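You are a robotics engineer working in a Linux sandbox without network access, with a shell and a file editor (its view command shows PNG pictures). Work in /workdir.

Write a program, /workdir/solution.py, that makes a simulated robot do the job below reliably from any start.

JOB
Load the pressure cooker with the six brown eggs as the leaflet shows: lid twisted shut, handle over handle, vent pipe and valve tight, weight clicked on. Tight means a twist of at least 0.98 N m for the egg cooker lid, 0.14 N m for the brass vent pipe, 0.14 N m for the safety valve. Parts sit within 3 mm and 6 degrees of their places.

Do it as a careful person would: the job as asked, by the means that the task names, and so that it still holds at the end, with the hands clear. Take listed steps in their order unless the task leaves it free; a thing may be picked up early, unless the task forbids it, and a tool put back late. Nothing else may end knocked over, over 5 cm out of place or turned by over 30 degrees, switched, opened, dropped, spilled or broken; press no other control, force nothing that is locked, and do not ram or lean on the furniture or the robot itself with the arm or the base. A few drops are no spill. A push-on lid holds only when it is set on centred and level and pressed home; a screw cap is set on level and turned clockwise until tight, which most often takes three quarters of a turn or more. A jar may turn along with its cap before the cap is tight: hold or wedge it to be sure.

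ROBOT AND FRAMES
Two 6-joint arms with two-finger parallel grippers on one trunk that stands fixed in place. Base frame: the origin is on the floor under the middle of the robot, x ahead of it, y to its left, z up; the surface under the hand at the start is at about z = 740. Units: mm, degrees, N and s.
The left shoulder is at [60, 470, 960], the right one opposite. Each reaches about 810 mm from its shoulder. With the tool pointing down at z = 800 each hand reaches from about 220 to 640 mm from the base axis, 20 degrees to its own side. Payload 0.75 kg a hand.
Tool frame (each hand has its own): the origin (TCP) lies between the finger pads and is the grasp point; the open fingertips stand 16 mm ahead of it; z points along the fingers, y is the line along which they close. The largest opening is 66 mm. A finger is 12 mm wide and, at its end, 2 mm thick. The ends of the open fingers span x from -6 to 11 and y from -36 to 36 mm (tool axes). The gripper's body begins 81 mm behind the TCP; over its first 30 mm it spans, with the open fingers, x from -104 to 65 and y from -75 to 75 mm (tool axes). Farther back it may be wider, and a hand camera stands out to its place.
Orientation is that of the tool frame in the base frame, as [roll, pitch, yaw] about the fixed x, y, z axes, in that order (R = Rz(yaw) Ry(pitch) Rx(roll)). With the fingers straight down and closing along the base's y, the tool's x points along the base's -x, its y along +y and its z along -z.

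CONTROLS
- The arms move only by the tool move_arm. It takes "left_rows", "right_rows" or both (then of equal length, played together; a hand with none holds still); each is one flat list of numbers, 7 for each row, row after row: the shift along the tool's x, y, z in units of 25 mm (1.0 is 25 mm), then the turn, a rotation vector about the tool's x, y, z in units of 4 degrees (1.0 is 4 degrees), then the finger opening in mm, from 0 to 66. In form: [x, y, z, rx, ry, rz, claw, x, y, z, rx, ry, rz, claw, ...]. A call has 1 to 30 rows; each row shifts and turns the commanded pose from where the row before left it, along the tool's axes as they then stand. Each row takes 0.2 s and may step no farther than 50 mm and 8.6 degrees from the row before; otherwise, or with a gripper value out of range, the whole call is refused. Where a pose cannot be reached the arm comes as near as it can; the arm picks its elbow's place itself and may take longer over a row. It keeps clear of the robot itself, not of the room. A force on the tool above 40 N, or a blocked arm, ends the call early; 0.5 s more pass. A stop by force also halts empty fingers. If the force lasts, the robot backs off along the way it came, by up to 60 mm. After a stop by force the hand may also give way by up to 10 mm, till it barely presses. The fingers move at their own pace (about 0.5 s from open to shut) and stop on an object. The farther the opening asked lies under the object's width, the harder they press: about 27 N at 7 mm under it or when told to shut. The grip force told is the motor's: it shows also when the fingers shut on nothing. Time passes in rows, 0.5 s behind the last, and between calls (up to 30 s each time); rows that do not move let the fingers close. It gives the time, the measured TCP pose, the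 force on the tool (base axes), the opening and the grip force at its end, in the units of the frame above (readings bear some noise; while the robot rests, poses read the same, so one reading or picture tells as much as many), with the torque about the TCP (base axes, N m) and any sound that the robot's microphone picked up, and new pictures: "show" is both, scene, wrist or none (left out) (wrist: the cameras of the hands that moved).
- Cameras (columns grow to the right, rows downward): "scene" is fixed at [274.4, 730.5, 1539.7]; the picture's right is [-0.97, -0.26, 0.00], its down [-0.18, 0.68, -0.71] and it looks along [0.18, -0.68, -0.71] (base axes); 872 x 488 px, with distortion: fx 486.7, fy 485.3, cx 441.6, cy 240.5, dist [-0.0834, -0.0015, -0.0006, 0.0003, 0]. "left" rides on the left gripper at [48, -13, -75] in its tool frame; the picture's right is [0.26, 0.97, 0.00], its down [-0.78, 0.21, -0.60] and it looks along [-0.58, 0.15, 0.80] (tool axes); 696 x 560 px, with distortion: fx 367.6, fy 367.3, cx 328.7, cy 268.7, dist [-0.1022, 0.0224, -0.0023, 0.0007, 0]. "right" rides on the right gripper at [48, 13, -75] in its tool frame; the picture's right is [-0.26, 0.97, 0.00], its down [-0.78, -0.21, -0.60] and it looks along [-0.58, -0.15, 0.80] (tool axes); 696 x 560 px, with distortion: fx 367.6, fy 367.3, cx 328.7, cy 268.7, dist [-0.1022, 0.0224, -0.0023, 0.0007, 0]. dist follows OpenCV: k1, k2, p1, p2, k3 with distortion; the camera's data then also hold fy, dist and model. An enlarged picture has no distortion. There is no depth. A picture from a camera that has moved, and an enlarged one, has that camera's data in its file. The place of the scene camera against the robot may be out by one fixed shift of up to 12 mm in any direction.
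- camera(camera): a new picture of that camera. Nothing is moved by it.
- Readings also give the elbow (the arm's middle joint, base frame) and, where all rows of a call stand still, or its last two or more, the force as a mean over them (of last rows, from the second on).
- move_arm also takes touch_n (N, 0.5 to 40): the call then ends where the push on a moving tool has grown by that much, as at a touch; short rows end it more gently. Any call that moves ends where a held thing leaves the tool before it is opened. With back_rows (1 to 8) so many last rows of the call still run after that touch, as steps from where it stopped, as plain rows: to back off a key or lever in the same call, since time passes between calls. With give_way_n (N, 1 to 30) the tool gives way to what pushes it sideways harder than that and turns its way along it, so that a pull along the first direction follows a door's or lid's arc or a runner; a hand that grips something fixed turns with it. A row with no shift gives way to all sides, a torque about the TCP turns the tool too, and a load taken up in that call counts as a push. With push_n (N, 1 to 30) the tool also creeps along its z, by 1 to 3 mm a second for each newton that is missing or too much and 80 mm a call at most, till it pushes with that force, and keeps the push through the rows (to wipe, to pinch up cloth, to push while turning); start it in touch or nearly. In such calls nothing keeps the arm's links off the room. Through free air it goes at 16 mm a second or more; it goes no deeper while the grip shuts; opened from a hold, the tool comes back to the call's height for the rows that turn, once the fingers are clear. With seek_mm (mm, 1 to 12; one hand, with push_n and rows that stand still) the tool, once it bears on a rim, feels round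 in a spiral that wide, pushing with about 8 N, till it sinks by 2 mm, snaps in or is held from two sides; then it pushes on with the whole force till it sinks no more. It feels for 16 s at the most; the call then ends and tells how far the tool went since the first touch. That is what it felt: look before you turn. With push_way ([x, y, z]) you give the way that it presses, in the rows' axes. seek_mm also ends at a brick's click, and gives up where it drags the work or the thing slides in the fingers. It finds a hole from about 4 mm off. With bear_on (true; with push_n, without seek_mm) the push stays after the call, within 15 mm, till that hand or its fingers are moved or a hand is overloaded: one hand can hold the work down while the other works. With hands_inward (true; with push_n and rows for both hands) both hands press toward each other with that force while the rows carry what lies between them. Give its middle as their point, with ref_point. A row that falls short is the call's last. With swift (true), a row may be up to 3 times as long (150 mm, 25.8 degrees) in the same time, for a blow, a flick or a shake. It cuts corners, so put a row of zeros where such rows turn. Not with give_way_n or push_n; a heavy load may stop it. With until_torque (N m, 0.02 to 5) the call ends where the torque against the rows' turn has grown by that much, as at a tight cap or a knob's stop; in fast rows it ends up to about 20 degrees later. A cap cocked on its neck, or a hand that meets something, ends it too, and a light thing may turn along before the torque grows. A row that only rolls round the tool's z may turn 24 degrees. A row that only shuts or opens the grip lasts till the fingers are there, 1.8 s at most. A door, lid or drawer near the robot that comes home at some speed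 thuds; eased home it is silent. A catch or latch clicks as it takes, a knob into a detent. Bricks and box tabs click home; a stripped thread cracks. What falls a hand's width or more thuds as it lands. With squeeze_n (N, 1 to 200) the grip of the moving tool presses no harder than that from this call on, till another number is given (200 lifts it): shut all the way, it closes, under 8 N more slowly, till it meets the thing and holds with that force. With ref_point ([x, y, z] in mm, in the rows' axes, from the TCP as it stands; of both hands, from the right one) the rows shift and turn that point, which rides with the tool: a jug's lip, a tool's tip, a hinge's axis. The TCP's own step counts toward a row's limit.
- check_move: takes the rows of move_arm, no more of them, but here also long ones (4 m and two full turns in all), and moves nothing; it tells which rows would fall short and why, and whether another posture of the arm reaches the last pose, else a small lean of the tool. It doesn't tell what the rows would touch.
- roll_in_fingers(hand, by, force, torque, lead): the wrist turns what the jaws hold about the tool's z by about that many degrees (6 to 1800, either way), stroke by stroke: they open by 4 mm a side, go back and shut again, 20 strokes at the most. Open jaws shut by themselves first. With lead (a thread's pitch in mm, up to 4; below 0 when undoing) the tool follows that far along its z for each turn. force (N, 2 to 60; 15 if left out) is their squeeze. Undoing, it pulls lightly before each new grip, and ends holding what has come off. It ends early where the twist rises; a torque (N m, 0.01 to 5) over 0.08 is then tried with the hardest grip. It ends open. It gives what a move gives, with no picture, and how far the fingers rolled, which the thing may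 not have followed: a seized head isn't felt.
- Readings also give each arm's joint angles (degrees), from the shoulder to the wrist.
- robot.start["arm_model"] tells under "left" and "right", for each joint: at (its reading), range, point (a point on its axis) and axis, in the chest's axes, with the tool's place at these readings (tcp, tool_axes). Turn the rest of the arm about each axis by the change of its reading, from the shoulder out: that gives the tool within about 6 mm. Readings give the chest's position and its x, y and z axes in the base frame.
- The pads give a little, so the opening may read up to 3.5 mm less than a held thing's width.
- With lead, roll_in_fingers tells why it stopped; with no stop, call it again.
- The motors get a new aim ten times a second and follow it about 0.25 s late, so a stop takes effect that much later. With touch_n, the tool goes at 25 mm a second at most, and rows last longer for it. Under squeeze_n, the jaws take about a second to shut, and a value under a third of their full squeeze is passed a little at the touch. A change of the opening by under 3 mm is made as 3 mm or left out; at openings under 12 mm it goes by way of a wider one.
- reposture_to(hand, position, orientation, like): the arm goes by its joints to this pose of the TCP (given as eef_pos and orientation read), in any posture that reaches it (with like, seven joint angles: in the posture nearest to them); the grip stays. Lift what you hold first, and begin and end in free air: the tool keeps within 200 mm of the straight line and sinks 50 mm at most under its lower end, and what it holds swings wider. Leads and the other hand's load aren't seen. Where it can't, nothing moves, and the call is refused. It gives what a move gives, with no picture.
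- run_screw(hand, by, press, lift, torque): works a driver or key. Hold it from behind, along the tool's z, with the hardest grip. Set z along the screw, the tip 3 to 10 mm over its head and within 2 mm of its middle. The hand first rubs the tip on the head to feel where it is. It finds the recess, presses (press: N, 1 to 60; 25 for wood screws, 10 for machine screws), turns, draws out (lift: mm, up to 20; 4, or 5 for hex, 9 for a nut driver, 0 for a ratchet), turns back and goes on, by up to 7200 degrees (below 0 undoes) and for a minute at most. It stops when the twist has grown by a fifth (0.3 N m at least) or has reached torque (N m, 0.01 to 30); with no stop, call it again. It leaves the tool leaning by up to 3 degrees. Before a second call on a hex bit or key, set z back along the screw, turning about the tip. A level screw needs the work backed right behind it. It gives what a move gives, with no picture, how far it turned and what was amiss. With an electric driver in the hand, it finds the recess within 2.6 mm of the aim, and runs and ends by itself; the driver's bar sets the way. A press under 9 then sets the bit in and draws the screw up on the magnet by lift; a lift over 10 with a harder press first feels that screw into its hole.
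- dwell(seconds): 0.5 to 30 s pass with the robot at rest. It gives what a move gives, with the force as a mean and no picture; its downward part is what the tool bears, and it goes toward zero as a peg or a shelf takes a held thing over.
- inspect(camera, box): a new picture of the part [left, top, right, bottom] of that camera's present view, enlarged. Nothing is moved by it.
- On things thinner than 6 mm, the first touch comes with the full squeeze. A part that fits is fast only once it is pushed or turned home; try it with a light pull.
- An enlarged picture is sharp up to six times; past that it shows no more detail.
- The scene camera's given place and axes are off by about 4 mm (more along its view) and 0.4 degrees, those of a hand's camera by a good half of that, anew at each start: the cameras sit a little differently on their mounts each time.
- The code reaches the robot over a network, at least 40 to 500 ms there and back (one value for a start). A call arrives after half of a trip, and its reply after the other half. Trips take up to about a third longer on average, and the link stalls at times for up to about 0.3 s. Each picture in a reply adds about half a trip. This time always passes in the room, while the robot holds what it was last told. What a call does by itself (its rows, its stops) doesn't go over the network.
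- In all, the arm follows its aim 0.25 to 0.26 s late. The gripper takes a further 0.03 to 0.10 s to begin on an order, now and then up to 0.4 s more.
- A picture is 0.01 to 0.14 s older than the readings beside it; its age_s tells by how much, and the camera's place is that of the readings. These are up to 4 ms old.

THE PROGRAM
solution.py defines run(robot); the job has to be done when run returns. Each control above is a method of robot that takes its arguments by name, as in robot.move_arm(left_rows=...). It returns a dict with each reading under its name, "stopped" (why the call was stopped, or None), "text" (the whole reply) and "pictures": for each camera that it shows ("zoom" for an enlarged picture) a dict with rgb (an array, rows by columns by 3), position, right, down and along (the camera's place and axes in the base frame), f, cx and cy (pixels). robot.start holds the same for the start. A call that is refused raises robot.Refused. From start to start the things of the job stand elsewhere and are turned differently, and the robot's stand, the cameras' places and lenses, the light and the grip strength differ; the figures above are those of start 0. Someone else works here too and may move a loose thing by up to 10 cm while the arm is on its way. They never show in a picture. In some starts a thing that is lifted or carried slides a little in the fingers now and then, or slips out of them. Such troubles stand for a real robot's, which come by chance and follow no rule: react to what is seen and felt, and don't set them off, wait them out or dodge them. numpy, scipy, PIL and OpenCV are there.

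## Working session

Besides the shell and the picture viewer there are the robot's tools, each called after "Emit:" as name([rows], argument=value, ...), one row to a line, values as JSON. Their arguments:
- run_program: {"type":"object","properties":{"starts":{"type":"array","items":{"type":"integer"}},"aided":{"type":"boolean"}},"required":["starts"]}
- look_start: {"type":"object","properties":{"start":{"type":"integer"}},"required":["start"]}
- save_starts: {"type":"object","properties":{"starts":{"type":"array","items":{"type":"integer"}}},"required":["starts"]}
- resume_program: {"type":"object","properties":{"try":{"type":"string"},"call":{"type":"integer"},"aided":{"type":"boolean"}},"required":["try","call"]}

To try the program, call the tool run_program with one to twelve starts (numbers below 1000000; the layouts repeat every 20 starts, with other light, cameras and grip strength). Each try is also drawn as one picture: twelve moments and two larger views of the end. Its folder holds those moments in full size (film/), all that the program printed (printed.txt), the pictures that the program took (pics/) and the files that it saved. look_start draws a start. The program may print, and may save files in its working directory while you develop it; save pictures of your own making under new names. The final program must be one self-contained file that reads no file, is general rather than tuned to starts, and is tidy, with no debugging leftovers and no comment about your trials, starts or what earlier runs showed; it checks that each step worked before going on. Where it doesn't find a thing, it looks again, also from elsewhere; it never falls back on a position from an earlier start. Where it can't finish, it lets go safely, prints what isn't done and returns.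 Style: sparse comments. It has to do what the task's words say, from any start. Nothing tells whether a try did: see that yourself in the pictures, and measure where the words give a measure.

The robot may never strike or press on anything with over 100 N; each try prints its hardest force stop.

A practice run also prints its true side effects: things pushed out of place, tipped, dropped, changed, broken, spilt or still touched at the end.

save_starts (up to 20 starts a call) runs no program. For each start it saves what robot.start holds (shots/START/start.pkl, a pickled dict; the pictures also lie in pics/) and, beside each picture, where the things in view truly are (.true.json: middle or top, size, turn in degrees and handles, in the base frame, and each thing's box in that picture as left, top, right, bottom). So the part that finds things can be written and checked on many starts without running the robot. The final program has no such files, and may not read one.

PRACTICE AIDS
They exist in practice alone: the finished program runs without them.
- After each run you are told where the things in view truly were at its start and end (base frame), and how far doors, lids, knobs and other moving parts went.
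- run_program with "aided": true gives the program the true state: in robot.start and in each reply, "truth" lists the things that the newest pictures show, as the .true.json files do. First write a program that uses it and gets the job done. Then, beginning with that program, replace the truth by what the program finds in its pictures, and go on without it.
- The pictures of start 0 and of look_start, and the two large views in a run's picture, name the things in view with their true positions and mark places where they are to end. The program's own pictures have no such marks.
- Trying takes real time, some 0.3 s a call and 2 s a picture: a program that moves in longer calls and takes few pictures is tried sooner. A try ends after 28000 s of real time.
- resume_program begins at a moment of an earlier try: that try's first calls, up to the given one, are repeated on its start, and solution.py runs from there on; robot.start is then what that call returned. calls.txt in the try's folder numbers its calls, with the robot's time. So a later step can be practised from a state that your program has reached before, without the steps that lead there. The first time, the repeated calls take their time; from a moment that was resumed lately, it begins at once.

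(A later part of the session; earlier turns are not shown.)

```bash
cd /workdir; cat src/f_cell.py
```

```text
# ---------------------------------------------------------------- looking and handling

class Cell:
    """Both arms and the parts, with what every step needs: looking, reaching, gripping."""

    # x, y (towards the arm's own side), z, yaw and lean of the hand; the first four are always taken
    VIEWS = [(330, 290, 1060, 0, 0), (370, 150, 1050, -35, 8), (450, 250, 1020, -75, 10), (440, 230, 1020, 70, -10),
             (460, 280, 1050, 0, 0), (350, 400, 1030, 0, 0), (350, 160, 1030, 0, 0), (480, 400, 1030, -40, 0),
             (400, 330, 980, 30, -10), (380, 100, 1040, -60, 5)]

    def __init__(self, robot):
        self.robot, self.world = robot, World()
        world = self.world
        self.left, self.right = Arm(robot, 'left', world), Arm(robot, 'right', world)
        self.pot = Thing(world, 'pot', POT, period=360)
        self.lid = Thing(world, 'lid', LID, period=360, width=27.5, heft=3)
        self.rack = Thing(world, 'rack', RACK, period=60, width=21, heft=1.2)
        self.eggs = [Thing(world, 'egg', EGG, 33, tint=RED, width=42, squeeze=8, heft=0.6) for _ in range(6)]
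        self.pipe = Thing(world, 'vent pipe', PIPE, STAND_TOP, tint=YELLOW, width=22.5)
        self.valve = Thing(world, 'safety valve', VALVE, STAND_TOP, 60, RED, width=23.5)
        self.weight = Thing(world, 'weight', WEIGHT, tint=BLACK, width=27, heft=0.7)
        self.parts = [self.pot, self.lid, self.rack, *self.eggs, self.pipe, self.valve, self.weight]
        for part in (self.pipe, self.valve):
            part.stand = Thing(world, 'stand', STAND)
        self.view, self.lost = None, []

    # ------------------------------------------------------------ looking

    def look(self, arm):
        """Takes a picture and refines all that it shows. Returns the things seen."""
        self.view = arm.picture()
        things = sorted(self.world.present(), key=lambda thing: (not thing.carried, -thing.radius))
        for thing in things:
            thing.disturb(0.1 * thing.carried)
        return [thing for thing in things if thing.watched and self.world.track(arm, thing, self.view)]

    def sees(self, arm, thing=None):
        """Looks, and tells whether the thing or a large part in it shows. The hand's load has to."""
        for _ in range(2):
            seen = self.look(arm)
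            if not arm.load or arm.load in seen:
                return any(other is thing or other.holder is thing and other.radius > 50 for other in seen)
        raise Mishap(f'the {arm.load.name} does not sit well in the hand')

    def scan(self, arm, thing, around, reach, least=0.67):
        """Searches the last picture. For a small thing, the patches of its colour are enlarged."""
        if not thing.tint:
            return bool(self.world.search(arm, [thing], self.view, around, reach))
        camera, spots = arm.camera, []
        others = [other for other in self.world.present() if other is not thing and not other.carried]
        for ray in self.view.patches(thing.tint, 1.5 * thing.radius / norm(around - camera[:3, 3]))[:30]:
            line = apply(camera, np.arange(50, 700, 2)[:, None] * ray / norm(ray))
            heights = np.array([line[:, 2] - BOARD] + [other.distance(line) for other in others])
            hit = (heights.min(0) < 1).argmax()
            under, spot = heights[:, hit].argmin(), line[max(0, hit - int(thing.width / 4))]
            taken = under and others[under - 1] is not thing.stand and others[under - 1].radius < 50
            if hit and within_table(spot) and span(spot - around) < reach and not taken:
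                spots.append(spot)
        found = any(self.world.tumbled(arm, thing, arm.enlargement(spot), spot, least) for spot in spots[:3])
        if found and not thing.footed:
            self.look_across(arm, thing)
        return found

    def look_across(self, arm, egg):
        """An egg that leans towards a camera looks like one that leans away. A view from the side decides."""
        ray = egg.place - arm.camera[:3, 3]
        twins = [egg.pose, turned(egg.pose, egg.place, 180 * ray / norm(ray))]
        twins = [pose @ frame(axes=rot([0, flip, 0])) for pose in twins for flip in (0, 180)]
        outward = bearing(egg.place - arm.shoulder)
        self.watch(arm, egg.place, outward + wrap(bearing(ray) + 90 - outward, 180), 45, egg.place[2] + 115)
        picture, merits = arm.picture(), []
        for pose in twins:
            egg.put(pose, 4, 8, 4, 8)
            merits.append(self.world.best_fit(arm, egg, picture).merit() - (pose[2, 2] < -0.4))
        print('twins', np.round(merits, 2).tolist(), [pose[:3, 2].round(2).tolist() for pose in twins])  # dev
        egg.put(twins[np.argmax(merits)], 4, 8, 4, 8)
        self.world.track(arm, egg, picture)

    def view_from(self, arm, number):
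        x, y, z, yaw, lean = self.VIEWS[number]
        self.travel(arm, down([x, y * arm.hand, z], yaw * arm.hand, lean))

    def survey(self):
        self.park(self.left)
        for arm, kinds in ((self.right, [[self.rack], [self.pot], self.eggs]),
                           (self.left, [[self.lid], [self.valve], [self.weight], [self.pipe]])):
            for number in range(len(self.VIEWS)):
                if number >= 4 and all(thing.base is not None for kind in kinds for thing in kind):
                    break
                self.view_from(arm, number)
                self.look(arm)
                for kind in kinds:
                    missing = [thing for thing in kind if thing.base is None]
                    if missing and not self.world.search(arm, missing, self.view, arm.place, 400) and number >= 3:
                        self.scan(arm, missing[0], np.r_[arm.place[:2], BOARD], 400)
            self.park(arm)
        missing = [part.name for part in self.parts if part.base is None]
        if missing:
            raise Trouble('not found: ' + ', '.join(missing))
        self.eggs.sort(key=lambda egg: -span(egg.place - self.right.shoulder))
        for part in self.parts:
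            part.home = self.footing(part)

    def find(self, arm, thing):
        """Looks at a thing. If it is not where it was, looks around for it and returns False."""
        before = thing.place
        if self.sees(arm, thing):
            return norm(thing.place - before) < 12
        if not self.scan(arm, thing, before, 135):
            self.hunt(arm, thing, before)
        return False

    def hunt(self, arm, thing, around):
        outward = bearing(around - arm.shoulder)
        for yaw, back in ((0, 50), (70, 50), (-70, 50), (0, 150), (140, 40), (-140, 40), (0, -40)):
            self.travel(arm, arm.near(down([*(around - back * heading(outward + yaw))[:2], 1010], outward + yaw)))
            if self.sees(arm, thing) or self.scan(arm, thing, around, 180):
                return
        for number in range(len(self.VIEWS)):
            self.view_from(arm, number)
            if self.sees(arm, thing) or self.scan(arm, thing, around, 400, 0.58):
                return
        raise Trouble(f'the {thing.name} cannot be found')

    # ------------------------------------------------------------ getting there

    def travel(self, arm, pose, speed=40.0):
        """Goes up, over everything, and down to `pose`."""
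        top = max([BOARD] + [thing.heights()[1] for thing in self.world.present() if not thing.carried])
        height = top + 20 - min((arm.bulk(arm.gap) @ end[2, :3]).min() for end in (arm.pose, pose))
        if span(pose[:3, 3] - arm.place) > 12 or norm(between(arm.pose, pose)[3:]) > 8:
            arm.rise(height - arm.place[2], 0.6 * speed)
            if pose[2, 3] < height:
                arm.go(arm.near(moved(pose, (height - pose[2, 3]) * UP)), speed)
        arm.go(pose, speed)

    def bring(self, arm, pose, target, speed):
        """Travels to `pose()`, which depends on the target's place, until the target is seen there."""
        for _ in range(4):
            self.travel(arm, arm.near(pose()), speed)
            if self.find(arm, target):
                return
        raise Mishap(f'the {target.name} does not stay in place')

    def park(self, arm):
        pose = down([260, 400 * arm.hand, 1060], 0)
        if norm(between(arm.pose, pose)) > 15:
            arm.rise(980 - arm.place[2])
            arm.go(pose)

    def watch(self, arm, place, yaw, away=290, height=1020):
        """Brings a free hand to where its camera overlooks `place` along `yaw`."""
        arm.opening = 66.0
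        self.travel(arm, arm.near(down([*(place - away * heading(yaw))[:2], height], yaw, 10)))

    def room(self, arm, pose, gap, thing, lift):
        """How far the hand stays from everything else on its way to `pose`; -inf if out of reach."""
        stops = [pose] + [standoff(pose, back) for back in (45, 85) if tilt(pose) > STEEP]
        if any(arm.posture(stop, 8) is None for stop in stops) or arm.posture(moved(pose, lift * UP), 4) is None:
            return -np.inf
        bulk = arm.bulk(gap)
        points = np.vstack([apply(stop, bulk) + rise * UP for stop in stops
                            for rise in (range(0, 121, 20) if stop is stops[-1] or arm.load else (0, 10))])
        rooms = [other.distance(points).min() for other in self.world.present()
                 if other not in (thing, thing.stand) and not other.carried]
        return min(apply(pose, bulk[bulk[:, 2] < -40])[:, 2].min() - BOARD, *rooms)

    def choose(self, arm, thing, grips, gap, lift):
        """The first of the grips (poses relative to the thing) that is in reach and has room."""
        rooms = []
        for grip in grips:
            rooms.append(self.room(arm, self.footing(thing) @ grip, gap, thing, lift))
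            if rooms[-1] > 6:
                break
        if max(rooms) < -2:
            raise Mishap(f'there is no way to take the {thing.name}')
        return grips[np.argmax(rooms)]

    def in_pot(self, thing):
        """Whether the thing is in the pot, or on or over it."""
        return span(thing.place - self.pot.place) < POT_MOUTH

    @staticmethod
    def footing(thing):
        """Level axes at the thing; for a fallen one at its waist, with x towards its top."""
        if thing.fallen:
            return flat(apply(thing.pose, thing.waist), bearing(thing.pose[:3, 2]) * (slant(thing.pose) < 160))
        return flat(thing.place, thing.yaw if thing.period else 0)

    # ------------------------------------------------------------ gripping

    def reach(self, arm, thing, grips, gap, lift):
        """Brings the open fingers round a thing, looking at it on the way down."""
        fallen = thing.fallen

        def hand(back):
            return standoff(self.footing(thing) @ grip, back)

        for _ in range(5):
            if thing.fallen != fallen:
                break
            grip = self.choose(arm, thing, grips, gap, lift)
            arm.opening = 66.0
            self.travel(arm, arm.near(hand(85)))
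            if not self.find(arm, thing) or thing.fallen != fallen:
                continue
            arm.opening = gap
            arm.go(hand(45), 20)
            if not self.find(arm, thing):
                continue
            if arm.lower(hand(0)) or arm.place[2] < hand(0)[2, 3] + 2.5:
                return hand(0)
            arm.rise(50)
            thing.disturb()
        raise Mishap(f'the hand does not get to the {thing.name}')

    def grasp(self, arm, thing, grips, width, lift):
        play = 6 if thing in self.eggs and self.in_pot(thing) else 16
        pose = self.reach(arm, thing, grips, min(66, width + play), lift)
        if thing in self.eggs:
            arm.settle(pose, 0.8)
        arm.shut(thing.squeeze)
        if abs(arm.gap - width) > 4:
            thing.disturb()
            if thing.tint and not thing.holder:
                self.lose(arm, thing)
            raise Mishap(f'the grip on the {thing.name} missed')

    def pick(self, arm, thing, grips, lift):
        self.grasp(arm, thing, grips, thing.width, lift)
        if not (self.in_pot(thing) or thing.fallen):
            thing.home = self.footing(thing)
            if thing.stand:
                thing.stand.put(thing.home, 1.5, 0)
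        thing.put(thing.pose, 1.5, 2, 1.5, 1.5, arm)
        arm.take(thing)
        self.note('gripped', thing)  # dev
        if tilt(arm.pose) > STEEP:
            arm.rise(12, 6)
            arm.go(arm.near(standoff(arm.pose, 70)), 12)
        else:
            arm.rise(lift, 12)
        self.sees(arm)
        self.note('lifted', thing)  # dev

    def release(self, arm, opening, onto=None, shift=1.5, turn=2.0, rise=1.5, lean=0.3):
        """Opens the hand on a thing that has been set down."""
        thing = arm.load
        thing.put(flat(thing.place, thing.yaw), shift, turn, rise, lean, onto)
        arm.unload()
        arm.fingers(opening, 3)

    # ------------------------------------------------------------ putting things right

    def lose(self, arm, thing):
        """Notes a thing that has to be looked for, somewhere under the place where it last was."""
        if thing.tint or span(thing.place - self.pot.place) > 40:
            thing.put(flat([*thing.place[:2], BOARD + thing.rest], thing.yaw), 4, 4, 2, 2)
        else:
            seat = LID_SEAT if thing is self.lid else FLOOR
            thing.put(flat(self.pot.place + seat * UP, thing.yaw), 5, 4, 5, 3, self.pot)
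        thing.shown = not thing.tint
        self.lost.append((arm, thing))

    def home(self, thing):
        return thing.stand.place if thing.stand in self.world.present() else thing.home[:3, 3]

    def set_home(self, arm):
        """Lowers the load upright onto the place it first came from."""
        thing = arm.load
        first = bearing(-(thing.home @ inverse(thing.local))[:3, 0])

        def hand(height, yaw):
            return arm.carrying(self.home(thing) + height * UP, yaw)

        for yaw in sorted(first + np.arange(-180, 180, 15), key=lambda yaw: abs(yaw - first)):
            if self.room(arm, hand(0, yaw), thing.width + 16, thing, 60) > 2:
                break
        else:
            raise Mishap(f'there is no room to put the {thing.name} back')
        self.travel(arm, arm.near(hand(55, yaw)), 20)
        for attempt in range(3):
            self.look(arm)
            arm.go(hand(28, yaw), 8)
            self.look(arm)
            self.note('over home', thing)  # dev
            if arm.lower(hand(13, yaw)):
                arm.settle(hand(12, yaw))
                arm.lower(hand(0, yaw), 6, 3)
            self.note(f'home {thing.place - self.home(thing)}', thing)  # dev
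            if not thing.stand or thing.place[2] < self.home(thing)[2] + STUD / 2:
                return

    def let_go(self, arm):
        if arm.load:
            self.lose(arm, arm.load)
            arm.unload()
        arm.relax()
        arm.fingers(min(66, max(arm.gap + 16, 36)), 3)
        arm.rise(min(60, 1000 - arm.place[2]), 10)
        arm.opening = 66.0

    def recover(self):
        """Leaves both hands empty and clear of the work."""
        for arm in (self.right, self.left):
            try:
                if arm.load and arm.holding:
                    self.set_home(arm)
            except Mishap:
                with suppress(Mishap):
                    arm.lower(moved(arm.pose, (BOARD - arm.load.heights()[0]) * UP))
            self.let_go(arm)
            self.park(arm)

    def retrieve(self):
        """Finds what got lost, and stands up what has fallen."""
        for _ in range(5):
            while self.lost:
                arm, thing = self.lost[-1]
                self.hunt(arm, thing, thing.place)
                thing.shown = True
                self.lost.pop()
                self.note('found', thing)  # dev
                if not thing.fallen:
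                    self.park(arm)
            for thing in self.parts:
                if thing.fallen:
                    self.stand_up(self.right if thing in self.eggs else self.left, thing)
                    break
            else:
                return
        raise Mishap('a part stays on its side')

    def stand_up(self, arm, thing):
        """Takes a fallen thing home upright, or else lays it on a clear place from where that can be done."""
        angle, footing = slant(thing.pose), self.footing(thing)

        def grip(lean, flip=0):
            return down([0, 0, 0], 180, lean) @ flat([0, 0, 0.17 * thing.width - 17.5], flip) @ frame([-3, 0, 0])

        def free(pose):
            return self.room(arm, pose, thing.width + 16, thing, 60) > 5

        leans = sorted(range(-45, 56, 5), key=lambda lean: abs(lean - min(angle / 2 + 5, 50)))
        takes = [(flat([0, 0, 0], turn), grip(lean, flip)) for flip in (0, 180) for lean in leans
                 for turn in range(0, 360, 360 if angle < 160 else 45)]
        takes = [(turn, held) for turn, held in takes if free(footing @ turn @ held)]
        upright = [flat(self.home(thing) + thing.waist, yaw) @ frame(axes=rot([0, -angle, 0]))
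                   for yaw in range(0, 360, 20)]
        for (turn, held), goal in product(takes, upright):
            if free(goal @ held):
                print('stand up', angle, tilt(held), tilt(goal @ held))  # dev
                self.pick(arm, thing, [turn @ held], 50)
                self.set_home(arm)
                return self.let_go(arm)
        vacant = (self.rack if arm is self.right else self.lid).home[:3, 3] + thing.width / 2 * UP
        for yaw, offset in product((0, 20, -20, 40, -40, 60, -60), sorted(grid(50, 50), key=norm)):
            lying = flat(vacant + offset, bearing(arm.shoulder - vacant) + yaw)
            if all(free(lying @ flat([0, 0, 0], play) @ grip(50)) for play in (-20, 20)):
                for turn, held in takes:
                    goal = lying @ frame(axes=rot([0, 90 - angle, 0])) @ held
                    if free(goal):
                        print('lay down', angle, tilt(held), tilt(goal), lying[:3, 3], yaw)  # dev
                        self.pick(arm, thing, [turn @ held], 50)
                        self.travel(arm, moved(goal, 30 * UP), 20)
                        arm.lower(goal, 8, 4)
                        return self.let_go(arm)
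        raise Trouble(f'the fallen {thing.name} cannot be taken')
```

```bash
cd /workdir; sed -n 1,290p src/g_job.py
```

```text
# ---------------------------------------------------------------- the job

class Job(Cell):
    HITCH, PIVOT = 178.0, 30.0
    EGG_LEAN, EGG_SEAT, HOLES = -9.0, 17.2, (0, 120, 240, 60, 180, 300)
    TWIST, LEVER = 24.8, 150.0
    TIGHT = 0.21

    def work(self):
        steps = [('finding the parts', self.survey), ('the rack into the pot', self.load_rack),
                 *[(f'egg {k + 1} into the rack', partial(self.load_egg, k)) for k in range(6)],
                 ('checking rack and eggs', self.check_load),
                 ('the lid onto the pot', self.put_lid_on), ('twisting the lid shut', self.shut_lid),
                 ('screwing the vent pipe in', partial(self.screw_in, self.pipe, CENTRE_BOSS)),
                 ('screwing the safety valve in', partial(self.screw_in, self.valve, VALVE_BOSS)),
                 ('clicking the weight on', self.fit_weight)]
        steps = steps[self.done:self.upto]  # dev
        try:
            while steps:
                self.persist(steps[0][1])
                steps.pop(0)
                self.mark(steps)  # dev
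        except (Trouble, self.robot.Refused) as trouble:
            print(f'Stopped: {trouble}. Not done: ' + ', '.join(name for name, _ in steps))
        for _ in range(3):
            with suppress(Trouble, self.robot.Refused):
                return self.recover()
        print('Not done: taking the hands clear')

    def persist(self, step):
        for self.attempt in range(7):
            try:
                if self.attempt:
                    self.recover()
                    self.retrieve()
                return step()
            except Mishap as mishap:
                print(f'Again: {mishap}')
        raise Trouble('too many attempts')

    def demand(self, met, fault):
        """A fine tolerance is worth two more attempts; after them the fault is only told."""
        if not met and self.attempt < 2:
            raise Mishap(fault)
        if not met:
            print(f'Not right: {fault}')

    # ------------------------------------------------------------ sliding the pot

    def station(self, arm, reach, others):
        """The free place nearest to the pot where `arm` reaches all over it."""
        ring = np.vstack([lathe([(95, z)], 36) for z in (5, 17, 30)])
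        stands = np.array([part.home[:3, 3] for part in (*self.eggs, self.pipe, self.valve)])
        places = [np.array([x, y, BOARD]) for x in stands[:, 0].min() + np.arange(55, 160, 5)
                  for y in range(-300, 301, 5)]
        for place in sorted(places, key=lambda place: span(place - self.pot.place)
                            + 12 * max(0, span(place - arm.shoulder) - reach)):
            if (min(span(place - stand) for stand in stands) > 130
                    and min(thing.distance(ring + place).min() for thing in others) > 14):
                return place
        raise Trouble('there is no room for the pot')

    def grip_pot(self):
        grips = [down([self.HITCH, 0, 76], 180, lean) for lean in (0, -12, -24, 12)]
        self.grasp(self.right, self.pot, grips, 29, 30)
        self.hitch = inverse(self.right.pose) @ self.pot.pose

    def slide_pot(self, place, yaw=None):
        """Slides the gripped pot like a trailer: along its handle, or about a point just beyond its middle."""
        arm, pot = self.right, self.pot

        def pivot():
            return pot.place - self.PIVOT * heading(pot.yaw)

        def move(shift, turn):
            start, centre = flat([*pot.place[:2], BOARD], pot.yaw) @ inverse(self.hitch), pivot()
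            count = int(max(span(shift) / 10, abs(turn) / 3)) + 1
            poses = [moved(turned(start, centre, turn * k / count * UP), shift * k / count) for k in range(1, count + 1)]
            arm.haul(poses)
            if span(arm.lag) > 5:
                arm.haul([moved(poses[-1], arm.lag[:3] * [part, part, 0]) for part in (0.5, 1)])
            reached = arm.pose @ self.hitch
            pot.put(flat([*reached[:2, 3], BOARD], bearing(reached[:3, 0])), 5, 3, 0.4, 0.4)

        way = place - self.PIVOT * heading(pot.yaw if yaw is None else yaw) - pivot()
        if span(way) > 17:
            move(np.zeros(3), wrap(bearing(way) - pot.yaw, 180))
            move(heading(pot.yaw) * (way @ heading(pot.yaw)), 0)
        if yaw is not None:
            move(np.zeros(3), wrap(yaw - pot.yaw))
        arm.relax()
        arm.fingers(56, 2)
        arm.rise(90)
        yaw = pot.yaw - 180
        self.travel(arm, arm.near(down([*(pot.place - 170 * heading(yaw))[:2], 1020], yaw, 5)))
        self.find(arm, pot)
        self.note('slid', pot)  # dev

    def skew(self):
        """At 30, the hand would have to face its own shoulder over one hole, which the wrist cannot do."""
        return wrap(self.pot.yaw - bearing(self.pot.place - self.right.shoulder), 60)

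    def fetch_pot(self):
        """Brings every hole in the pot within the right arm's reach."""
        pot, others = self.pot, (self.lid, self.rack, self.weight, *self.eggs)
        for _ in range(4):
            place = pot.place
            if span(place - self.right.shoulder) > 548:
                place = self.station(self.right, 522, [thing for thing in others if not self.in_pot(thing)])
            there = span(place - pot.place) < 22
            if there and abs(self.skew()) < 15:
                return
            self.grip_pot()
            self.slide_pot(*((pot.place, pot.yaw - self.skew()) if there else (place,)))
        raise Trouble('the pot does not come within reach')

    # ------------------------------------------------------------ rack and eggs

    def rack_turn(self):
        return wrap(self.rack.yaw - self.pot.yaw - 30, 60)

    def rack_centred(self):
        return span(self.rack.place - self.pot.place) < 2.3 and abs(self.rack_turn()) < 2.5

    def load_rack(self):
        arm, rack, pot = self.right, self.rack, self.pot
        self.fetch_pot()
        inside = self.in_pot(rack) and rack.place[2] < BOARD + FLOOR + 6
        outward = bearing(rack.place - arm.shoulder) - rack.yaw
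        grips = [down([0, 0, 86], outward + turn, lean) @ frame([-3, 0, 0])
                 for lean in (0, 12, 24) for turn in (0, 30, -30)]
        self.pick(arm, rack, grips, 12 if inside else 120)
        self.watch(self.left, pot.place, -75)
        self.find(self.left, pot)
        yaw = rack.yaw - self.rack_turn() - pot.yaw

        def hand(height):
            return flat(pot.place + height * UP, pot.yaw + yaw) @ inverse(rack.local)

        if not inside:
            self.travel(arm, hand(POT_TOP + 35), 25)
            self.sees(arm)
            if not self.find(self.left, pot):
                raise Mishap('the pot was moved')
        if inside or arm.lower(hand(60)) and self.sees(arm, rack) and arm.lower(hand(FLOOR + 9)):
            arm.lower(hand(FLOOR), 4, 3)
        self.sees(arm)
        if rack.place[2] > BOARD + FLOOR + 6:
            raise Mishap('the rack does not go down into the pot')
        arm.settle(hand(FLOOR + 0.7), 0.7)
        self.note('set down', rack)  # dev
        self.release(arm, 45, pot)
        rack.put(flat([*rack.place[:2], pot.place[2] + FLOOR], rack.yaw), 1.5, 2, 0.5, 0.2, pot)
        arm.rise(90)
        self.look(self.left)
        self.park(self.left)
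        seen = rack in self.look(arm)
        self.note(f'left {rack.local[:3, 3]} {self.rack_turn():.1f}', rack)  # dev
        self.note('left', pot)  # dev
        self.demand(seen and self.rack_centred(), 'the rack is not centred in the pot')

    def hole(self, number):
        """Where an egg sits, and the way from there to the pot's middle."""
        way = heading(self.pot.yaw + 30 + self.rack_turn() + self.HOLES[number])
        return self.rack.place + HOLE_RING * way + (PLATE + self.EGG_SEAT) * UP, bearing(-way)

    def egg_seated(self, number, lean):
        return norm(self.eggs[number].place - self.hole(number)[0]) < 3 and tilt(self.eggs[number].pose) < lean

    def egg_grips(self, number):
        """The fingers have to pass between the other eggs and the pot's rim, so they lean and reach just deep enough."""
        egg, shoulder, (place, inward) = self.eggs[number], self.right.shoulder, self.hole(number)
        if self.in_pot(egg):
            first = bearing(self.pot.place - egg.place)
        else:
            first = bearing(egg.place - shoulder) + np.clip(wrap(inward - bearing(place - shoulder)), -130, 130)
        return [down([0, 0, -1.5], first + turn, self.EGG_LEAN) @ frame([-1, 0, -12])
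                for turn in sorted(range(-180, 180, 15), key=abs)]

    def load_egg(self, number):
        arm, egg = self.right, self.eggs[number]
        if self.attempt > 2 and self.egg_seated(number, 30):
            return
        self.fetch_pot()
        self.pick(arm, egg, self.egg_grips(number), 45)

        def hand(height):
            place, yaw = self.hole(number)
            pose = down([0, 0, 0], yaw, self.EGG_LEAN)
            if tilt(pose @ egg.local) > 3.5:
                return arm.carrying(place + height * UP, yaw)
            return moved(pose, place + height * UP - apply(pose, egg.local[:3, 3]))

        if not self.in_pot(egg):
            self.bring(arm, partial(hand, 100), self.pot, 28)
        self.bring(arm, partial(hand, 55), self.pot, 12)
        self.note(f'over room {self.room(arm, hand(0), 48, self.rack, 0):.1f} {egg.local[:3, 3]}', egg)  # dev
        self.demand(self.room(arm, hand(0), 48, self.rack, 0) > -1, 'the egg sits badly in the fingers')
        if arm.lower(hand(10)):
            arm.settle(hand(6), 0.8)
            arm.lower(hand(0), 1, 3)
        self.note(f'set down {egg.place - self.hole(number)[0]}', egg)  # dev
        if norm(egg.place - self.hole(number)[0]) > 5:
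            self.sees(arm)
            if norm(egg.place - self.hole(number)[0]) > 5:
                raise Mishap('the egg does not go into its hole')
        self.release(arm, 48, self.rack, lean=4)
        self.rack.disturb(0.2)
        arm.rise(8, 5)
        arm.rise(90, 10)
        seen = egg in self.look(arm)
        self.note(f'left {seen} {egg.place - self.hole(number)[0]}', egg)  # dev
        self.demand(seen and self.egg_seated(number, 9), f'egg {number + 1} does not sit in its hole')

    def check_load(self):
        """Only a slanting view shows whether an egg leans, so the pot is looked into from three sides."""
        arm, pot, seen = self.right, self.pot, []
        self.fetch_pot()
        for egg in filter(self.in_pot, self.eggs):
            egg.put(egg.pose, 1.5, 2, 1, 4, self.rack)
        for turn in (120, 0, -120):
            self.watch(arm, pot.place, bearing(pot.place - arm.shoulder) + self.skew() + turn, 45, 905)
            seen += self.look(arm)
        for egg in self.eggs: self.note(f'checked {egg in seen} {egg.place - self.hole(self.eggs.index(egg))[0]}', egg)  # dev
        self.note(f'checked {self.rack.local[:3, 3]} {self.rack_turn():.1f}', self.rack)  # dev
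        self.note('checked', pot)  # dev
        if self.rack not in seen and not self.find(arm, pot):
            raise Mishap('the pot was moved')
        for egg in filter(self.in_pot, self.eggs):
            if egg not in seen:
                self.lose(arm, egg)
                raise Mishap('an egg is not in its hole')
        fussy = self.attempt < 2
        redo = [partial(self.load_egg, k) for k in range(6) if not self.egg_seated(k, 5 if fussy else 30)]
        redo += [self.load_rack] * (fussy and not self.rack_centred())
        for step in redo:
            step()
        if redo:
            raise Mishap('the load has been set right and needs another look')
        self.demand(self.rack_centred() and all(self.egg_seated(k, 6) for k in range(6)),
                    'an egg leans, or the rack is off the middle')

    # ------------------------------------------------------------ the lid

    def twist(self):
        """How far the lid's handle still stands from the pot's."""
        return wrap(self.lid.yaw - self.pot.yaw)

    def put_lid_on(self):
        """The left hand lifts the lid out of the way, and the right slides the pot under it."""
        arm, lid, pot = self.left, self.lid, self.pot
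        if lid.holder:
            self.park(self.right)
        place = self.station(arm, 530, [self.weight])
        yaw = bearing(self.right.shoulder - place) + 25
        away = span(place - pot.place) > 35 or abs(wrap(pot.yaw - yaw)) > 20
        if away:
            self.grip_pot()
        grips = [down([65, 0, 40.5], 0, lean) @ frame([-3, 0, -12]) for lean in (15, 25, 4)]
        self.pick(arm, lid, grips, 60 if lid.holder else 150)
        if away:
            self.slide_pot(place, yaw)
        self.watch(self.right, pot.place, pot.yaw + 150, 250, 980)
        self.find(self.right, pot)

        def hand(height):
            return flat(pot.place + (LID_SEAT + height) * UP, pot.yaw + self.TWIST) @ inverse(lid.local)

        arm.go(arm.near(hand(65)), 20)
        arm.go(hand(40), 8)
        self.sees(arm)
        if not self.find(self.right, pot):
            raise Mishap('the pot was moved')
        self.note('over', lid)  # dev
        arm.lower(hand(22))
        self.look(self.right)
        self.note('close', lid)  # dev
        arm.settle(hand(14))
        arm.lower(hand(0), 6, 5)
        self.note('set down', lid)  # dev
        self.release(arm, 50, pot, 1.5, 1.5, 3, 1.5)
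        arm.rise(70, 10)
        seen = lid in self.look(self.right) + self.look(arm)
        self.note(f'released {lid.local[:3, 3]} {self.twist():.1f}', lid)  # dev
        self.note('released', pot)  # dev
        self.demand(seen and span(lid.local[:3, 3]) < 7 and lid.local[2, 3] < LID_SEAT + 4 and tilt(lid.local) < 1.6
                    and abs(self.twist() - self.TWIST) < 2, 'the lid does not sit on the pot')
        self.world.pin(lid, LID_SEAT * UP)
```

```bash
cd /workdir; sed -n 291,510p src/g_job.py; cat src/z_run.py
```

```text
    def turn_lid(self, goal, leans):
        """The left hand holds the pot's ear while the right pushes the lid's handle round towards `goal`."""
        arm, lid, pot = self.right, self.lid, self.pot
        ears = [down([-117, 0, 79], 0, lean) @ frame([-3, 0, -13]) for lean in (25, 35)]
        self.grasp(self.left, pot, ears, 59, 45)
        self.reach(arm, lid, [down([self.LEVER, 0, 36], 180, lean) for lean in leans], 44, 45)
        start, centre, turn = arm.pose, pot.place, goal - self.twist()
        self.note('ready', lid)  # dev
        arc = [turned(start, centre, angle * UP) for angle in np.linspace(0, turn, 25)[1:]]
        arm.haul([pose for pose in arc if arm.posture(pose) is not None])
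        self.note('turning', lid)  # dev
        self.note('turning', pot)  # dev
        lid.put(pot.pose @ flat(LID_SEAT * UP, goal - 6 * np.sign(turn)), 0.5, 4, 0.5, 0.2, pot)
        pot.disturb()
        arm.relax()
        arm.fingers(66)
        self.left.fingers(66, 2)
        self.left.rise(70)
        arm.rise(60)
        self.look(self.left)
        self.look(arm)
        self.note('turned', lid)  # dev
        self.note('turned', pot)  # dev

    def squeeze_handles(self, radius=140.0, roll=14.0):
        """Shuts the fingers across both handles, rolled so that the lid's can pass the pot's. Returns the twist left."""
        arm, lid, pot = self.right, self.lid, self.pot
        tips = np.array([radius, (radius * np.radians(self.twist()) + 6) / 2, 79])
        grips = [turned(down(tips, 180, lean) @ frame([-3, 0, -17.5]), tips, [roll, 0, 0]) for lean in (0, 12)]
        self.reach(arm, pot, grips, 66, 45)
        arm.shut(20)
        arm.relax()
        arm.shut(20)
        twist = (arm.gap - 38.4) / 2.5
        self.note(f'tight {twist}', lid)  # dev
        self.note('tight', pot)  # dev
        lid.put(pot.pose @ flat(LID_SEAT * UP, twist), 0.5, 1.5, 0.5, 0.2, pot)
        pot.disturb()
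        arm.fingers(66, 2)
        arm.rise(85)
        return twist

    def shut_lid(self):
        """A lid whose thread has not taken lets its handle pass the pot's; it is set on anew."""
        for _ in range(3):
            if self.twist() > 8:
                self.turn_lid(-6, (0, 12, 24))
        twist = self.squeeze_handles() if self.twist() < 10 else self.twist()
        if -2.6 < twist < (3.3 if self.attempt < 2 else 5.5):
            return self.seal(twist)
        if twist > 0:
            self.turn_lid(self.TWIST + 12, (24, 12))
        self.persist(self.put_lid_on)
        raise Mishap("the lid did not come tight with its handle over the pot's")

    def seal(self, twist):
        """From now on the lid stands for the whole cooker."""
        lid, pot = self.lid, self.pot
        lid.put(flat([*lid.place[:2], BOARD + LID_SEAT], pot.yaw + twist), 3, 3, 0.5)
        pot.put(lid.pose @ flat(-LID_SEAT * UP, -twist), 0, 0, 0, 0, lid)
        lid.rest, pot.watched = LID_SEAT, False
        for thing in (self.rack, *self.eggs):
            thing.shown = False
        self.look(self.right)

    # ------------------------------------------------------------ pipe, valve and weight

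    def boss(self, at):
        return apply(self.lid.pose, at)

    def insert(self, at, turn, entry, rest):
        """Lowers the held part over a boss. It touches at the height `entry` and should sink to `rest`."""
        arm, part = self.left, self.left.load

        def hand(height, aside=0):
            place = self.boss(at)
            return arm.carrying(place + height * UP + aside, bearing(place - arm.shoulder) + turn)

        self.bring(arm, partial(hand, entry + 50), self.lid, 25)
        for attempt in range(5):
            self.bring(arm, partial(hand, entry + 22), self.lid, 8)
            self.note('over', part)  # dev
            self.note('over', self.lid)  # dev
            aside = 1.5 * (attempt > 1) * heading(120 * attempt)
            arm.lower(hand(entry + 4, aside), step=6)
            arm.settle(hand(entry + 3, aside))
            arm.lower(hand(rest, aside), 8, 3, 4)
            self.note(f'in {part.place - self.boss(at)}', part)  # dev
            if part.place[2] - self.boss(at)[2] < (entry + rest) / 2:
                return
        raise Mishap(f'the {part.name} does not go in')

    def collar_grips(self, part):
        outward = bearing(part.place - self.left.shoulder) - bearing(self.footing(part)[:3, 0])
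        yaws = sorted(range(30, 360, 60), key=lambda yaw: abs(wrap(yaw - outward - 40)))
        return [down([0, 0, 2], yaw) @ frame([-0.7, 0, -17.5]) for yaw in yaws]

    def run_down(self):
        """Turns the gripped part as far as the wrist goes. False where it begins to bind."""
        return self.left.roll(self.left.q[5] + 164, 11.3, until_torque=0.12)

    def tighten(self):
        """Turns the gripped part on in small steps. Returns the twist that it came to take."""
        arm, twists = self.left, [0.0, 0.0]
        while len(twists) < 22 and arm.q[5] > -168 and np.mean(twists[-2:]) < self.TIGHT:
            twists.append(arm.wrench(2))
        print('twists', np.round(twists, 2).tolist(), arm.gap)  # dev
        return np.convolve(twists, [0.5, 0.5]).max()

    def start_screw(self, part, at):
        arm = self.left
        self.pick(arm, part, self.collar_grips(part), 40)
        for _ in range(3):
            self.insert(at, 150, STUD, 4.5)
            if tilt(part.local) > 4:
                raise Mishap(f'the {part.name} has turned in the fingers')
            self.run_down()
            self.lid.disturb(0.3)
            self.sees(arm)
            self.note(f'started {part.place - self.boss(at)}', part)  # dev
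            if part.place[2] - self.boss(at)[2] < 5 or arm.strain(9) < 4:
                arm.relax()
                self.release(arm, 36, self.lid)
                return
        raise Mishap(f'the thread of the {part.name} does not take')

    def regrip(self, part, at):
        """Rolls the open hand back by sixths of a turn and takes the part by its collar."""
        arm = self.left
        arm.roll(-60 * ((168 - arm.q[5]) // 60))
        self.lid.disturb(0.6)
        if not {part, self.lid} & set(self.look(arm)):
            raise Mishap(f'the {part.name} is not between the fingers')
        tips = [*part.place[:2], self.boss(at)[2] + 2.5]
        arm.settle(down(tips, bearing(-arm.pose[:3, 0])) @ frame([-0.5, 0, -17.5]))
        arm.relax()
        arm.shut(200)
        if abs(arm.gap - part.width) > 4.5:
            self.lose(arm, part)
            raise Mishap(f'the grip on the {part.name} missed')

    def screw_in(self, part, at):
        arm, lid = self.left, self.lid
        self.park(self.right)

        def seat(yaw):
            part.put(flat(self.boss(at) + 1.5 * UP, yaw), 0.5, 3, 1.5, holder=lid)

        if norm(part.place - self.boss(at)) < 10:
            seat(part.yaw)
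            on_lid = inverse(self.footing(lid)) @ self.footing(part)
            self.reach(arm, lid, [on_lid @ grip for grip in self.collar_grips(part)], 36, 40)
        else:
            self.start_screw(part, at)
        twist = 0.0
        for _ in range(12):
            seat(bearing(arm.pose[:3, 1]))
            self.regrip(part, at)
            twist = self.tighten() if twist > 0.08 or not self.run_down() else 0.0
            self.note(f'turn {twist:.2f}', part)  # dev
            held = abs(arm.gap - part.width) < 4.5
            arm.relax()
            arm.fingers(36)
            seat(bearing(arm.pose[:3, 1]))
            if not held:
                raise Mishap(f'the {part.name} has left the fingers')
            if twist >= self.TIGHT:
                break
        else:
            raise Trouble(f'the {part.name} does not get tight')
        arm.rise(70)
        lid.disturb(1.5)
        self.find(arm, lid)
        self.note(f'tight {part.place - self.boss(at)}', part)  # dev
        self.note('tight', lid)  # dev
        self.demand(norm(part.place - self.boss(at)) < 2.5, f'the {part.name} is not down on its boss')

    def fit_weight(self):
        arm, weight = self.left, self.weight
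        if weight.holder is not self.lid:
            outward = bearing(weight.place - arm.shoulder)
            yaws = sorted(range(0, 360, 15), key=lambda yaw: abs(wrap(yaw - outward)))
            grips = [down([0, 0, height], yaw, lean) @ frame([-1.5, 0, -17.5])
                     for lean in (0, 15, 30, 48) for height in (7, 13) for yaw in yaws]
            self.pick(arm, weight, grips, 40)
            arm.snapped = False
            self.insert(CENTRE_BOSS, 40, PIPE_TOP, 15)
            self.release(arm, 44, self.lid, 0.7, 2, 2)
            arm.rise(50)

        def hand(height):
            top = self.boss(CENTRE_BOSS)
            top[2] = weight.heights()[1] + height
            return down(top, bearing(top - arm.shoulder)) @ frame([-3, 0, -17.5])

        for force in (27, 30, 33):
            self.bring(arm, partial(hand, 30), self.lid, 20)
            arm.fingers(0, 3)
            arm.lower(hand(4))
            arm.settle(hand(3))
            arm.lower(hand(0), 6, 3)
            self.note('to press', weight)  # dev
            arm.press(force)
            self.note('pressed', weight)  # dev
            arm.rise(100)
            if arm.snapped:
                break
        else:
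            raise Trouble('the weight does not click')
        self.find(arm, self.lid)
        self.note(f'end {weight.place - self.boss(CENTRE_BOSS)}', weight)  # dev


def run(robot):
    Job(robot).work()
```

```bash
cd /workdir; cat src/e_arm.py
```

```text
# ---------------------------------------------------------------- arms

class Arm:
    """Moves the true tool pose: allows for joint offsets, sag and the joints' dead band."""

    JOINTS = [0, 1, 3, 4, 5, 6]
    BAND = np.array([0.27, 0.85, 0.5, 0.17, 0.1, 0.34])
    WRIST_FRICTION = 0.09
    FLEX = np.array([1.0] * 3 + [0.2] * 3)
    NOISE = np.array([0.55] * 3 + [0.12] * 3)

    def __init__(self, robot, side, world):
        self.robot, self.side, self.world = robot, side, world
        start, model = robot.start, robot.start['arm_model'][side]
        chest = frame(start['chest position'], np.array(start['chest axes']).T)
        self.zero, self.limits, points, axes = (np.array(model[key], float)[self.JOINTS]
                                                for key in ('at', 'range', 'point', 'axis'))
        self.points = apply(chest, points)
        self.axes = axes @ chest[:3, :3].T / norm(axes, axis=1)[:, None]
        self.tool = chest @ frame(model['tcp'], Rotation.from_matrix(np.array(model['tool_axes']).T).as_matrix())
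        self.shoulder = self.points[1]
        self.hand = np.sign(self.shoulder[1])
        self.offset = world.add([1.2, 1.2, 1.2, 2.5, 1.5, 2.0])
        self.flex = world.add(self.FLEX)
        self.seat = world.add([2.2] * 3 + [0.3] * 3)
        self.reading, self.load, self.snapped = self.tool, None, False
        self.read(start)
        camera = start['pictures'][side]
        view = Rotation.from_matrix(np.array([camera['right'], camera['down'], camera['along']]).T).as_matrix()
        self.mount = inverse(self.reading) @ frame(camera['position'], view)
        self.focal, self.centre = camera['f'], np.array([camera['cx'], camera['cy']])
        self.size = np.array(camera['rgb'].shape[1::-1])
        self.jaws = Thing(world, 'fingers', [])
        self.jaws.put(self.pose, 0, 0, 0, 0, self)
        self.jaws.shown, self.opening = False, 66.0
        self.drift = np.r_[0, -0.5, 0, -0.5, 0, 0, self.BAND]
        self.drift_cover = np.diag(np.r_[np.full(6, 0.4), 0.25 * self.BAND] ** 2)
        self.command, self.slack, self.synced = self.reading, np.zeros(6), True
        self.drags = [4.0]
        world.arms.append(self)

    def forward(self, q):
        """Tool pose and Jacobian."""
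        chain, axes, points = np.eye(4), np.empty((6, 3)), np.empty((6, 3))
        for j in range(6):
            axes[j], points[j] = chain[:3, :3] @ self.axes[j], apply(chain, self.points[j])
            turn = rot(self.axes[j] * (q[j] - self.zero[j]))
            chain = chain @ frame(self.points[j] - turn @ self.points[j], turn)
        pose = chain @ self.tool
        return pose, np.vstack([np.radians(np.cross(axes, pose[:3, 3] - points)).T, axes.T])

    def solve(self, pose, q):
        for _ in range(30):
            reached, jacobian = self.forward(q)
            error = between(reached, pose)
            if np.abs(error).max() < 0.02:
                return q
            step = np.linalg.solve(jacobian.T @ jacobian + 1e-4 * np.eye(6), jacobian.T @ error)
            q = q + step * min(1, 25 / np.abs(step).max())
        return None

    def posture(self, pose, margin=0.0):
        """Joint readings that put the true tool at `pose` with the elbow up, or None."""
        wrist = apply(pose, [0, 0, -200]) - self.shoulder
        if not 200 < norm(wrist) < 600 - margin:
            return None
        pose = nudged(pose, -self.world.state[self.flex])
        outward = bearing(wrist)
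        seed = np.array([-self.hand * outward, 20, 90, 0, 70, self.hand * wrap(bearing(-pose[:3, 0]) - outward)])
        q = self.solve(pose, seed)
        if q is None:
            return None
        q = wrap(q - self.world.state[self.offset])
        inside = np.all((q > self.limits[:, 0] + 3) & (q < self.limits[:, 1] - 3))
        return q if inside and q[2] > 15 and q[4] > 15 and abs(q[3]) < 80 else None

    def read(self, reply):
        key = self.side + '_'
        axes = Rotation.from_euler('xyz', reply[key + 'orientation'], degrees=True).as_matrix()
        before, self.reading = self.reading, frame(reply[key + 'eef_pos'], axes)
        way = between(before, self.reading)
        self.world.reset(self.flex, self.FLEX, np.exp(-(norm(way[:3]) + 2 * norm(way[3:])) / 400))
        joints = np.array(reply[key + 'joint angles'], float)[self.JOINTS]
        refined = self.solve(self.reading, joints)
        self.q = joints if refined is None or np.abs(refined - joints).max() > 1 else refined
        self.gap, self.force = reply[key + 'finger_gap'], np.array(reply[key + 'force'])
        self.moment = np.array(reply[key + 'moment'])
        self.reply = reply  # dev
        self.snapped = self.snapped or 'snap' in reply['text'].partition('heard:')[2]

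    def linked(self):
        """True tool pose, and how it depends on the filter's state."""
        state = self.world.state
        pose, jacobian = self.forward(self.q + state[self.offset])
        link = np.zeros((6, len(state)))
        link[:, self.offset], link[:, self.flex] = jacobian, np.eye(6)
        return nudged(pose, state[self.flex]), link

    @property
    def pose(self):
        return self.linked()[0]

    @property
    def place(self):
        return self.pose[:3, 3]

    def camera_seat(self):
        return nudged(self.mount, self.world.state[self.seat])

    @property
    def camera(self):
        return self.pose @ self.camera_seat()

    def picture(self):
        """A new picture with the fingers masked. They also show how the camera sits."""
        picture = Picture(self.robot.camera(camera=self.side)['pictures'][self.side])
        if self.gap > 62 and not self.load:
            self.jaws.shape = [Wire(on_finger(edge, side, self.gap), closed=False)
                               for edge in FINGER_EDGES for side in (1, -1)]
            self.world.track(self, self.jaws, picture, 0.8)
        return self.masked(picture)

    def enlargement(self, place, pixels_per_mm=2.6):
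        seen = apply(inverse(self.camera), place)
        half = self.size / 2 * min(0.95, self.focal / seen[2] / pixels_per_mm)
        middle = np.clip(self.centre + self.focal * seen[:2] / seen[2], half, self.size - 1 - half)
        box = [int(v) for v in (*(middle - half), *(middle + half))]
        return self.masked(Picture(self.robot.inspect(camera=self.side, box=box)['pictures']['zoom']))

    def masked(self, picture):
        for piece in FINGER_BULK:
            for side in (1, -1):
                picture.block(apply(inverse(self.camera_seat()), on_finger(piece, side, self.gap)))
        return picture

    def learn(self, command, travel):
        """Updates sag and dead band from how far the joints stopped short of their command."""
        back = inverse(self.forward(self.q)[1])
        field = np.minimum(travel / 120 + 0.03, 3) * np.array([1.3] * 3 + [0.2] * 3) ** 2
        keep = np.r_[np.ones(6), np.full(6, np.exp(-travel / 600))]
        self.drift[6:] = self.BAND + keep[6:] * (self.drift[6:] - self.BAND)
        self.drift_cover *= np.outer(keep, keep)
        self.drift_cover[:6, :6] += back * field @ back.T
        self.drift_cover[6:, 6:] += np.diag((1 - keep[6:] ** 2) * (0.25 * self.BAND) ** 2)
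        link = np.hstack([np.eye(6), np.diag(self.slack)])
        noise = back * self.NOISE ** 2 @ back.T + np.diag((self.BAND * (np.abs(self.slack) < 1)) ** 2)
        gain = self.drift_cover @ link.T @ inverse(link @ self.drift_cover @ link.T + noise)
        self.drift += gain @ (command - self.q - link @ self.drift)
        self.drift_cover -= gain @ link @ self.drift_cover

    def loosen(self, degrees):
        self.drift_cover[:6, :6] += np.diag((degrees * np.array([0.2, 1, 1, 0.7, 0.7, 0.2])) ** 2)

    def aim(self, q):
        return q + self.drift[:6] + self.drift[6:] * self.slack

    def resync(self):
        """The robot has set its own aim: the next free move tells where that lies."""
        self.command, self.slack, self.synced = self.reading, np.zeros(6), False

    def send(self, poses, **options):
        """Plays commanded poses. True if the call ran through."""
        for first in range(0, len(poses), 30):
            rows, last = [], self.command
            for pose in poses[first:first + 30]:
                step = both(last[:3, :3].T) @ between(last, pose)
                rows += [*(step[:3] / 25), *(step[3:] / 4), self.opening]
                last = pose
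            reply = self.robot.move_arm(**{self.side + '_rows': [float(v) for v in rows]}, **options)
            self.command = last
            for arm in self.world.arms:
                arm.read(reply)
            stopped = reply['stopped'] or 'out of reach' in reply['text']
            if stopped:
                self.resync()
            for arm in self.world.arms:
                if arm.load and not arm.holding:
                    raise Mishap(f'the {arm.load.name} slipped out')
            if stopped:
                return False
        return True

    @property
    def holding(self):
        return self.gap > self.held_gap - 5

    @property
    def support(self):
        """Upward force on the hand beyond the friction of a descent."""
        return self.force[2] - np.percentile(self.drags[-9:], 70)

    def follow(self, path, touch=None, **options):
        """Takes the joints along `path`. With `touch`, False if that many newtons hold the hand up."""
        poses, last, start = [self.command], self.q, self.reading
        for q in path:
            self.slack = np.clip(self.slack + (q - last) / 0.12, -1, 1)
            pose, last = self.forward(self.aim(q))[0], q
            step = between(poses[-1], pose)
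            parts = int(max(norm(step[:3]) / 48, norm(step[3:]) / 8.3)) + 1
            poses += [nudged(poses[-1], step * k / parts) for k in range(1, parts)] + [pose]
        through = self.send(poses[1:], **options)
        if not through and touch is None:
            raise Mishap(f'the {self.side} arm was stopped on its way')
        end = self.forward(last)[0]
        way, self.lag = between(start, end), between(self.reading, end)
        if touch is None and self.force @ self.lag[:3] < -250:
            self.relax()
            raise Mishap(f'the {self.side} arm has met something')
        free = through and (touch is None or self.support < touch)
        if free and self.synced:
            self.learn(self.aim(last), norm(way[:3]) + 2 * norm(way[3:]))
            if way[2] < -2 * span(way) - 3 and (touch is None or self.support < 1):
                self.drags.append(self.force[2])
        elif free and touch is None:
            self.command, self.synced = self.forward(self.aim(self.q))[0], True
            self.loosen(0.2)
        return free

    def go(self, pose, speed=40.0, **options):
        """Moves the true tool in a straight line to `pose`, `speed` mm a row at most."""
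        goal = self.posture(pose)
        if goal is None:
            raise Mishap(f'the {self.side} hand cannot reach {pose[:3, 3].round()}')
        start, end = self.forward(self.q)[0], self.forward(goal)[0]
        via = [self.forward(self.q + (goal - self.q) * t)[0] for t in np.linspace(0, 1, 5)]
        turn = sum(norm(between(a, b)[3:]) for a, b in zip(via, via[1:]))
        count = int(1.25 * max(norm(end[:3, 3] - start[:3, 3]) / speed, turn / min(7.5, speed / 3))) + 1
        path = []
        for t in np.arange(1, count + 1) / count:
            t -= 0.04 * np.sin(2 * np.pi * t)
            q = self.q + (goal - self.q) * t
            on_line = self.solve(frame(start[:3, 3] * (1 - t) + end[:3, 3] * t, self.forward(q)[0][:3, :3]), q)
            path.append(q if on_line is None else on_line)
        return self.follow(path, **options)

    def haul(self, poses):
        """Goes through `poses` against the drag of what the hand pushes along."""
        path = [self.posture(pose) for pose in poses]
        if any(q is None for q in path):
            raise Mishap(f'the {self.side} hand cannot follow that path')
        self.follow(path, touch=-np.inf)

    def near(self, pose):
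        """`pose`, drawn towards the shoulder as far as it takes to reach it."""
        for _ in range(20):
            if self.posture(pose, 4) is not None:
                break
            pose = moved(pose, 8 * heading(bearing(self.shoulder - pose[:3, 3])))
        return pose

    def rise(self, height, speed=20.0):
        if height > 0:
            self.go(self.near(moved(self.pose, height * UP)), speed)

    def lower(self, pose, beyond=0.0, step=8.0, touch=3.0):
        """Comes straight down to `pose`, or `beyond` it, in short steps. False where it meets something."""
        height = self.place[2] - pose[2, 3]
        ups = np.linspace(height, -beyond, int(max(height + beyond, 0) / step) + 2)[1:]
        for count, up in enumerate([*ups, *[-beyond] * 3]):
            if count >= len(ups) and self.lag[2] > -2:
                break
            if not self.go(moved(pose, up * UP), 5, touch=touch):
                return False
        return True

    def settle(self, pose, tolerance=1.0):
        """Corrects until the tool stands at `pose`."""
        for _ in range(5):
            error = between(self.pose, pose)
            if span(error) < tolerance and abs(error[2]) < 1.5 * tolerance:
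                return
            self.go(pose, 5)

    def relax(self):
        """Takes the strain off the joints, so that the hand stays put when it lets go."""
        if self.synced:
            self.slack = np.zeros(6)
            self.send([self.forward(self.aim(self.q))[0]])

    def strain(self, rise):
        """Aims so much higher while something may hold the hand. Returns how far it went."""
        before = self.place[2]
        self.go(moved(self.pose, rise * UP), touch=-np.inf)
        return self.place[2] - before

    def press(self, force):
        self.send([self.command] * 12, push_n=force)
        self.resync()

    def roll(self, angle, step=23.0, **options):
        """Turns the wrist alone, clockwise as the hand looks. False if the turn was stopped."""
        rows = int(abs(angle) / step) + 1
        self.slack[5] = -np.sign(angle)
        return self.send([self.command @ flat([0, 0, 0], angle * (k + 1) / rows) for k in range(rows)], **options)

    def wrench(self, angle):
        """Rolls on a little. Returns the torque that it takes."""
        self.slack[5] = -1
        self.send([self.command @ flat([0, 0, 0], angle)] * 5)
        return -self.moment @ self.pose[:3, 2] - self.WRIST_FRICTION

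    def carrying(self, place, yaw):
        """The tool pose, with its -x along `yaw`, that holds the load upright at `place`."""
        grip = inverse(self.load.local)
        return flat(place, yaw - bearing(-grip[:3, 0])) @ grip

    def bulk(self, gap):
        """Points all over the hand and its load, in tool axes."""
        load = [apply(self.load.local, solid.points[::3] * [part, part, 1])
                for solid in self.load.solids for part in np.linspace(0.5, 1, 6)] if self.load else []
        return np.vstack([hand_points(gap), *load])

    def take(self, thing):
        self.load, self.held_gap, self.empty_drags = thing, self.gap, self.drags
        self.drags = [np.median(self.drags[-9:]) - thing.burden]
        self.loosen(0.2 * thing.burden)

    def unload(self):
        self.loosen(0.2 * self.load.burden)
        self.load, self.drags = None, self.empty_drags

    def fingers(self, opening, rows=1, **options):
        self.opening = float(opening)
        self.send([self.command] * rows, **options)

    def shut(self, squeeze):
        self.fingers(0, squeeze_n=squeeze)
        for _ in range(4):
            before = self.gap
            self.fingers(0, 2)
            if abs(self.gap - before) < 0.4:
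                break
```

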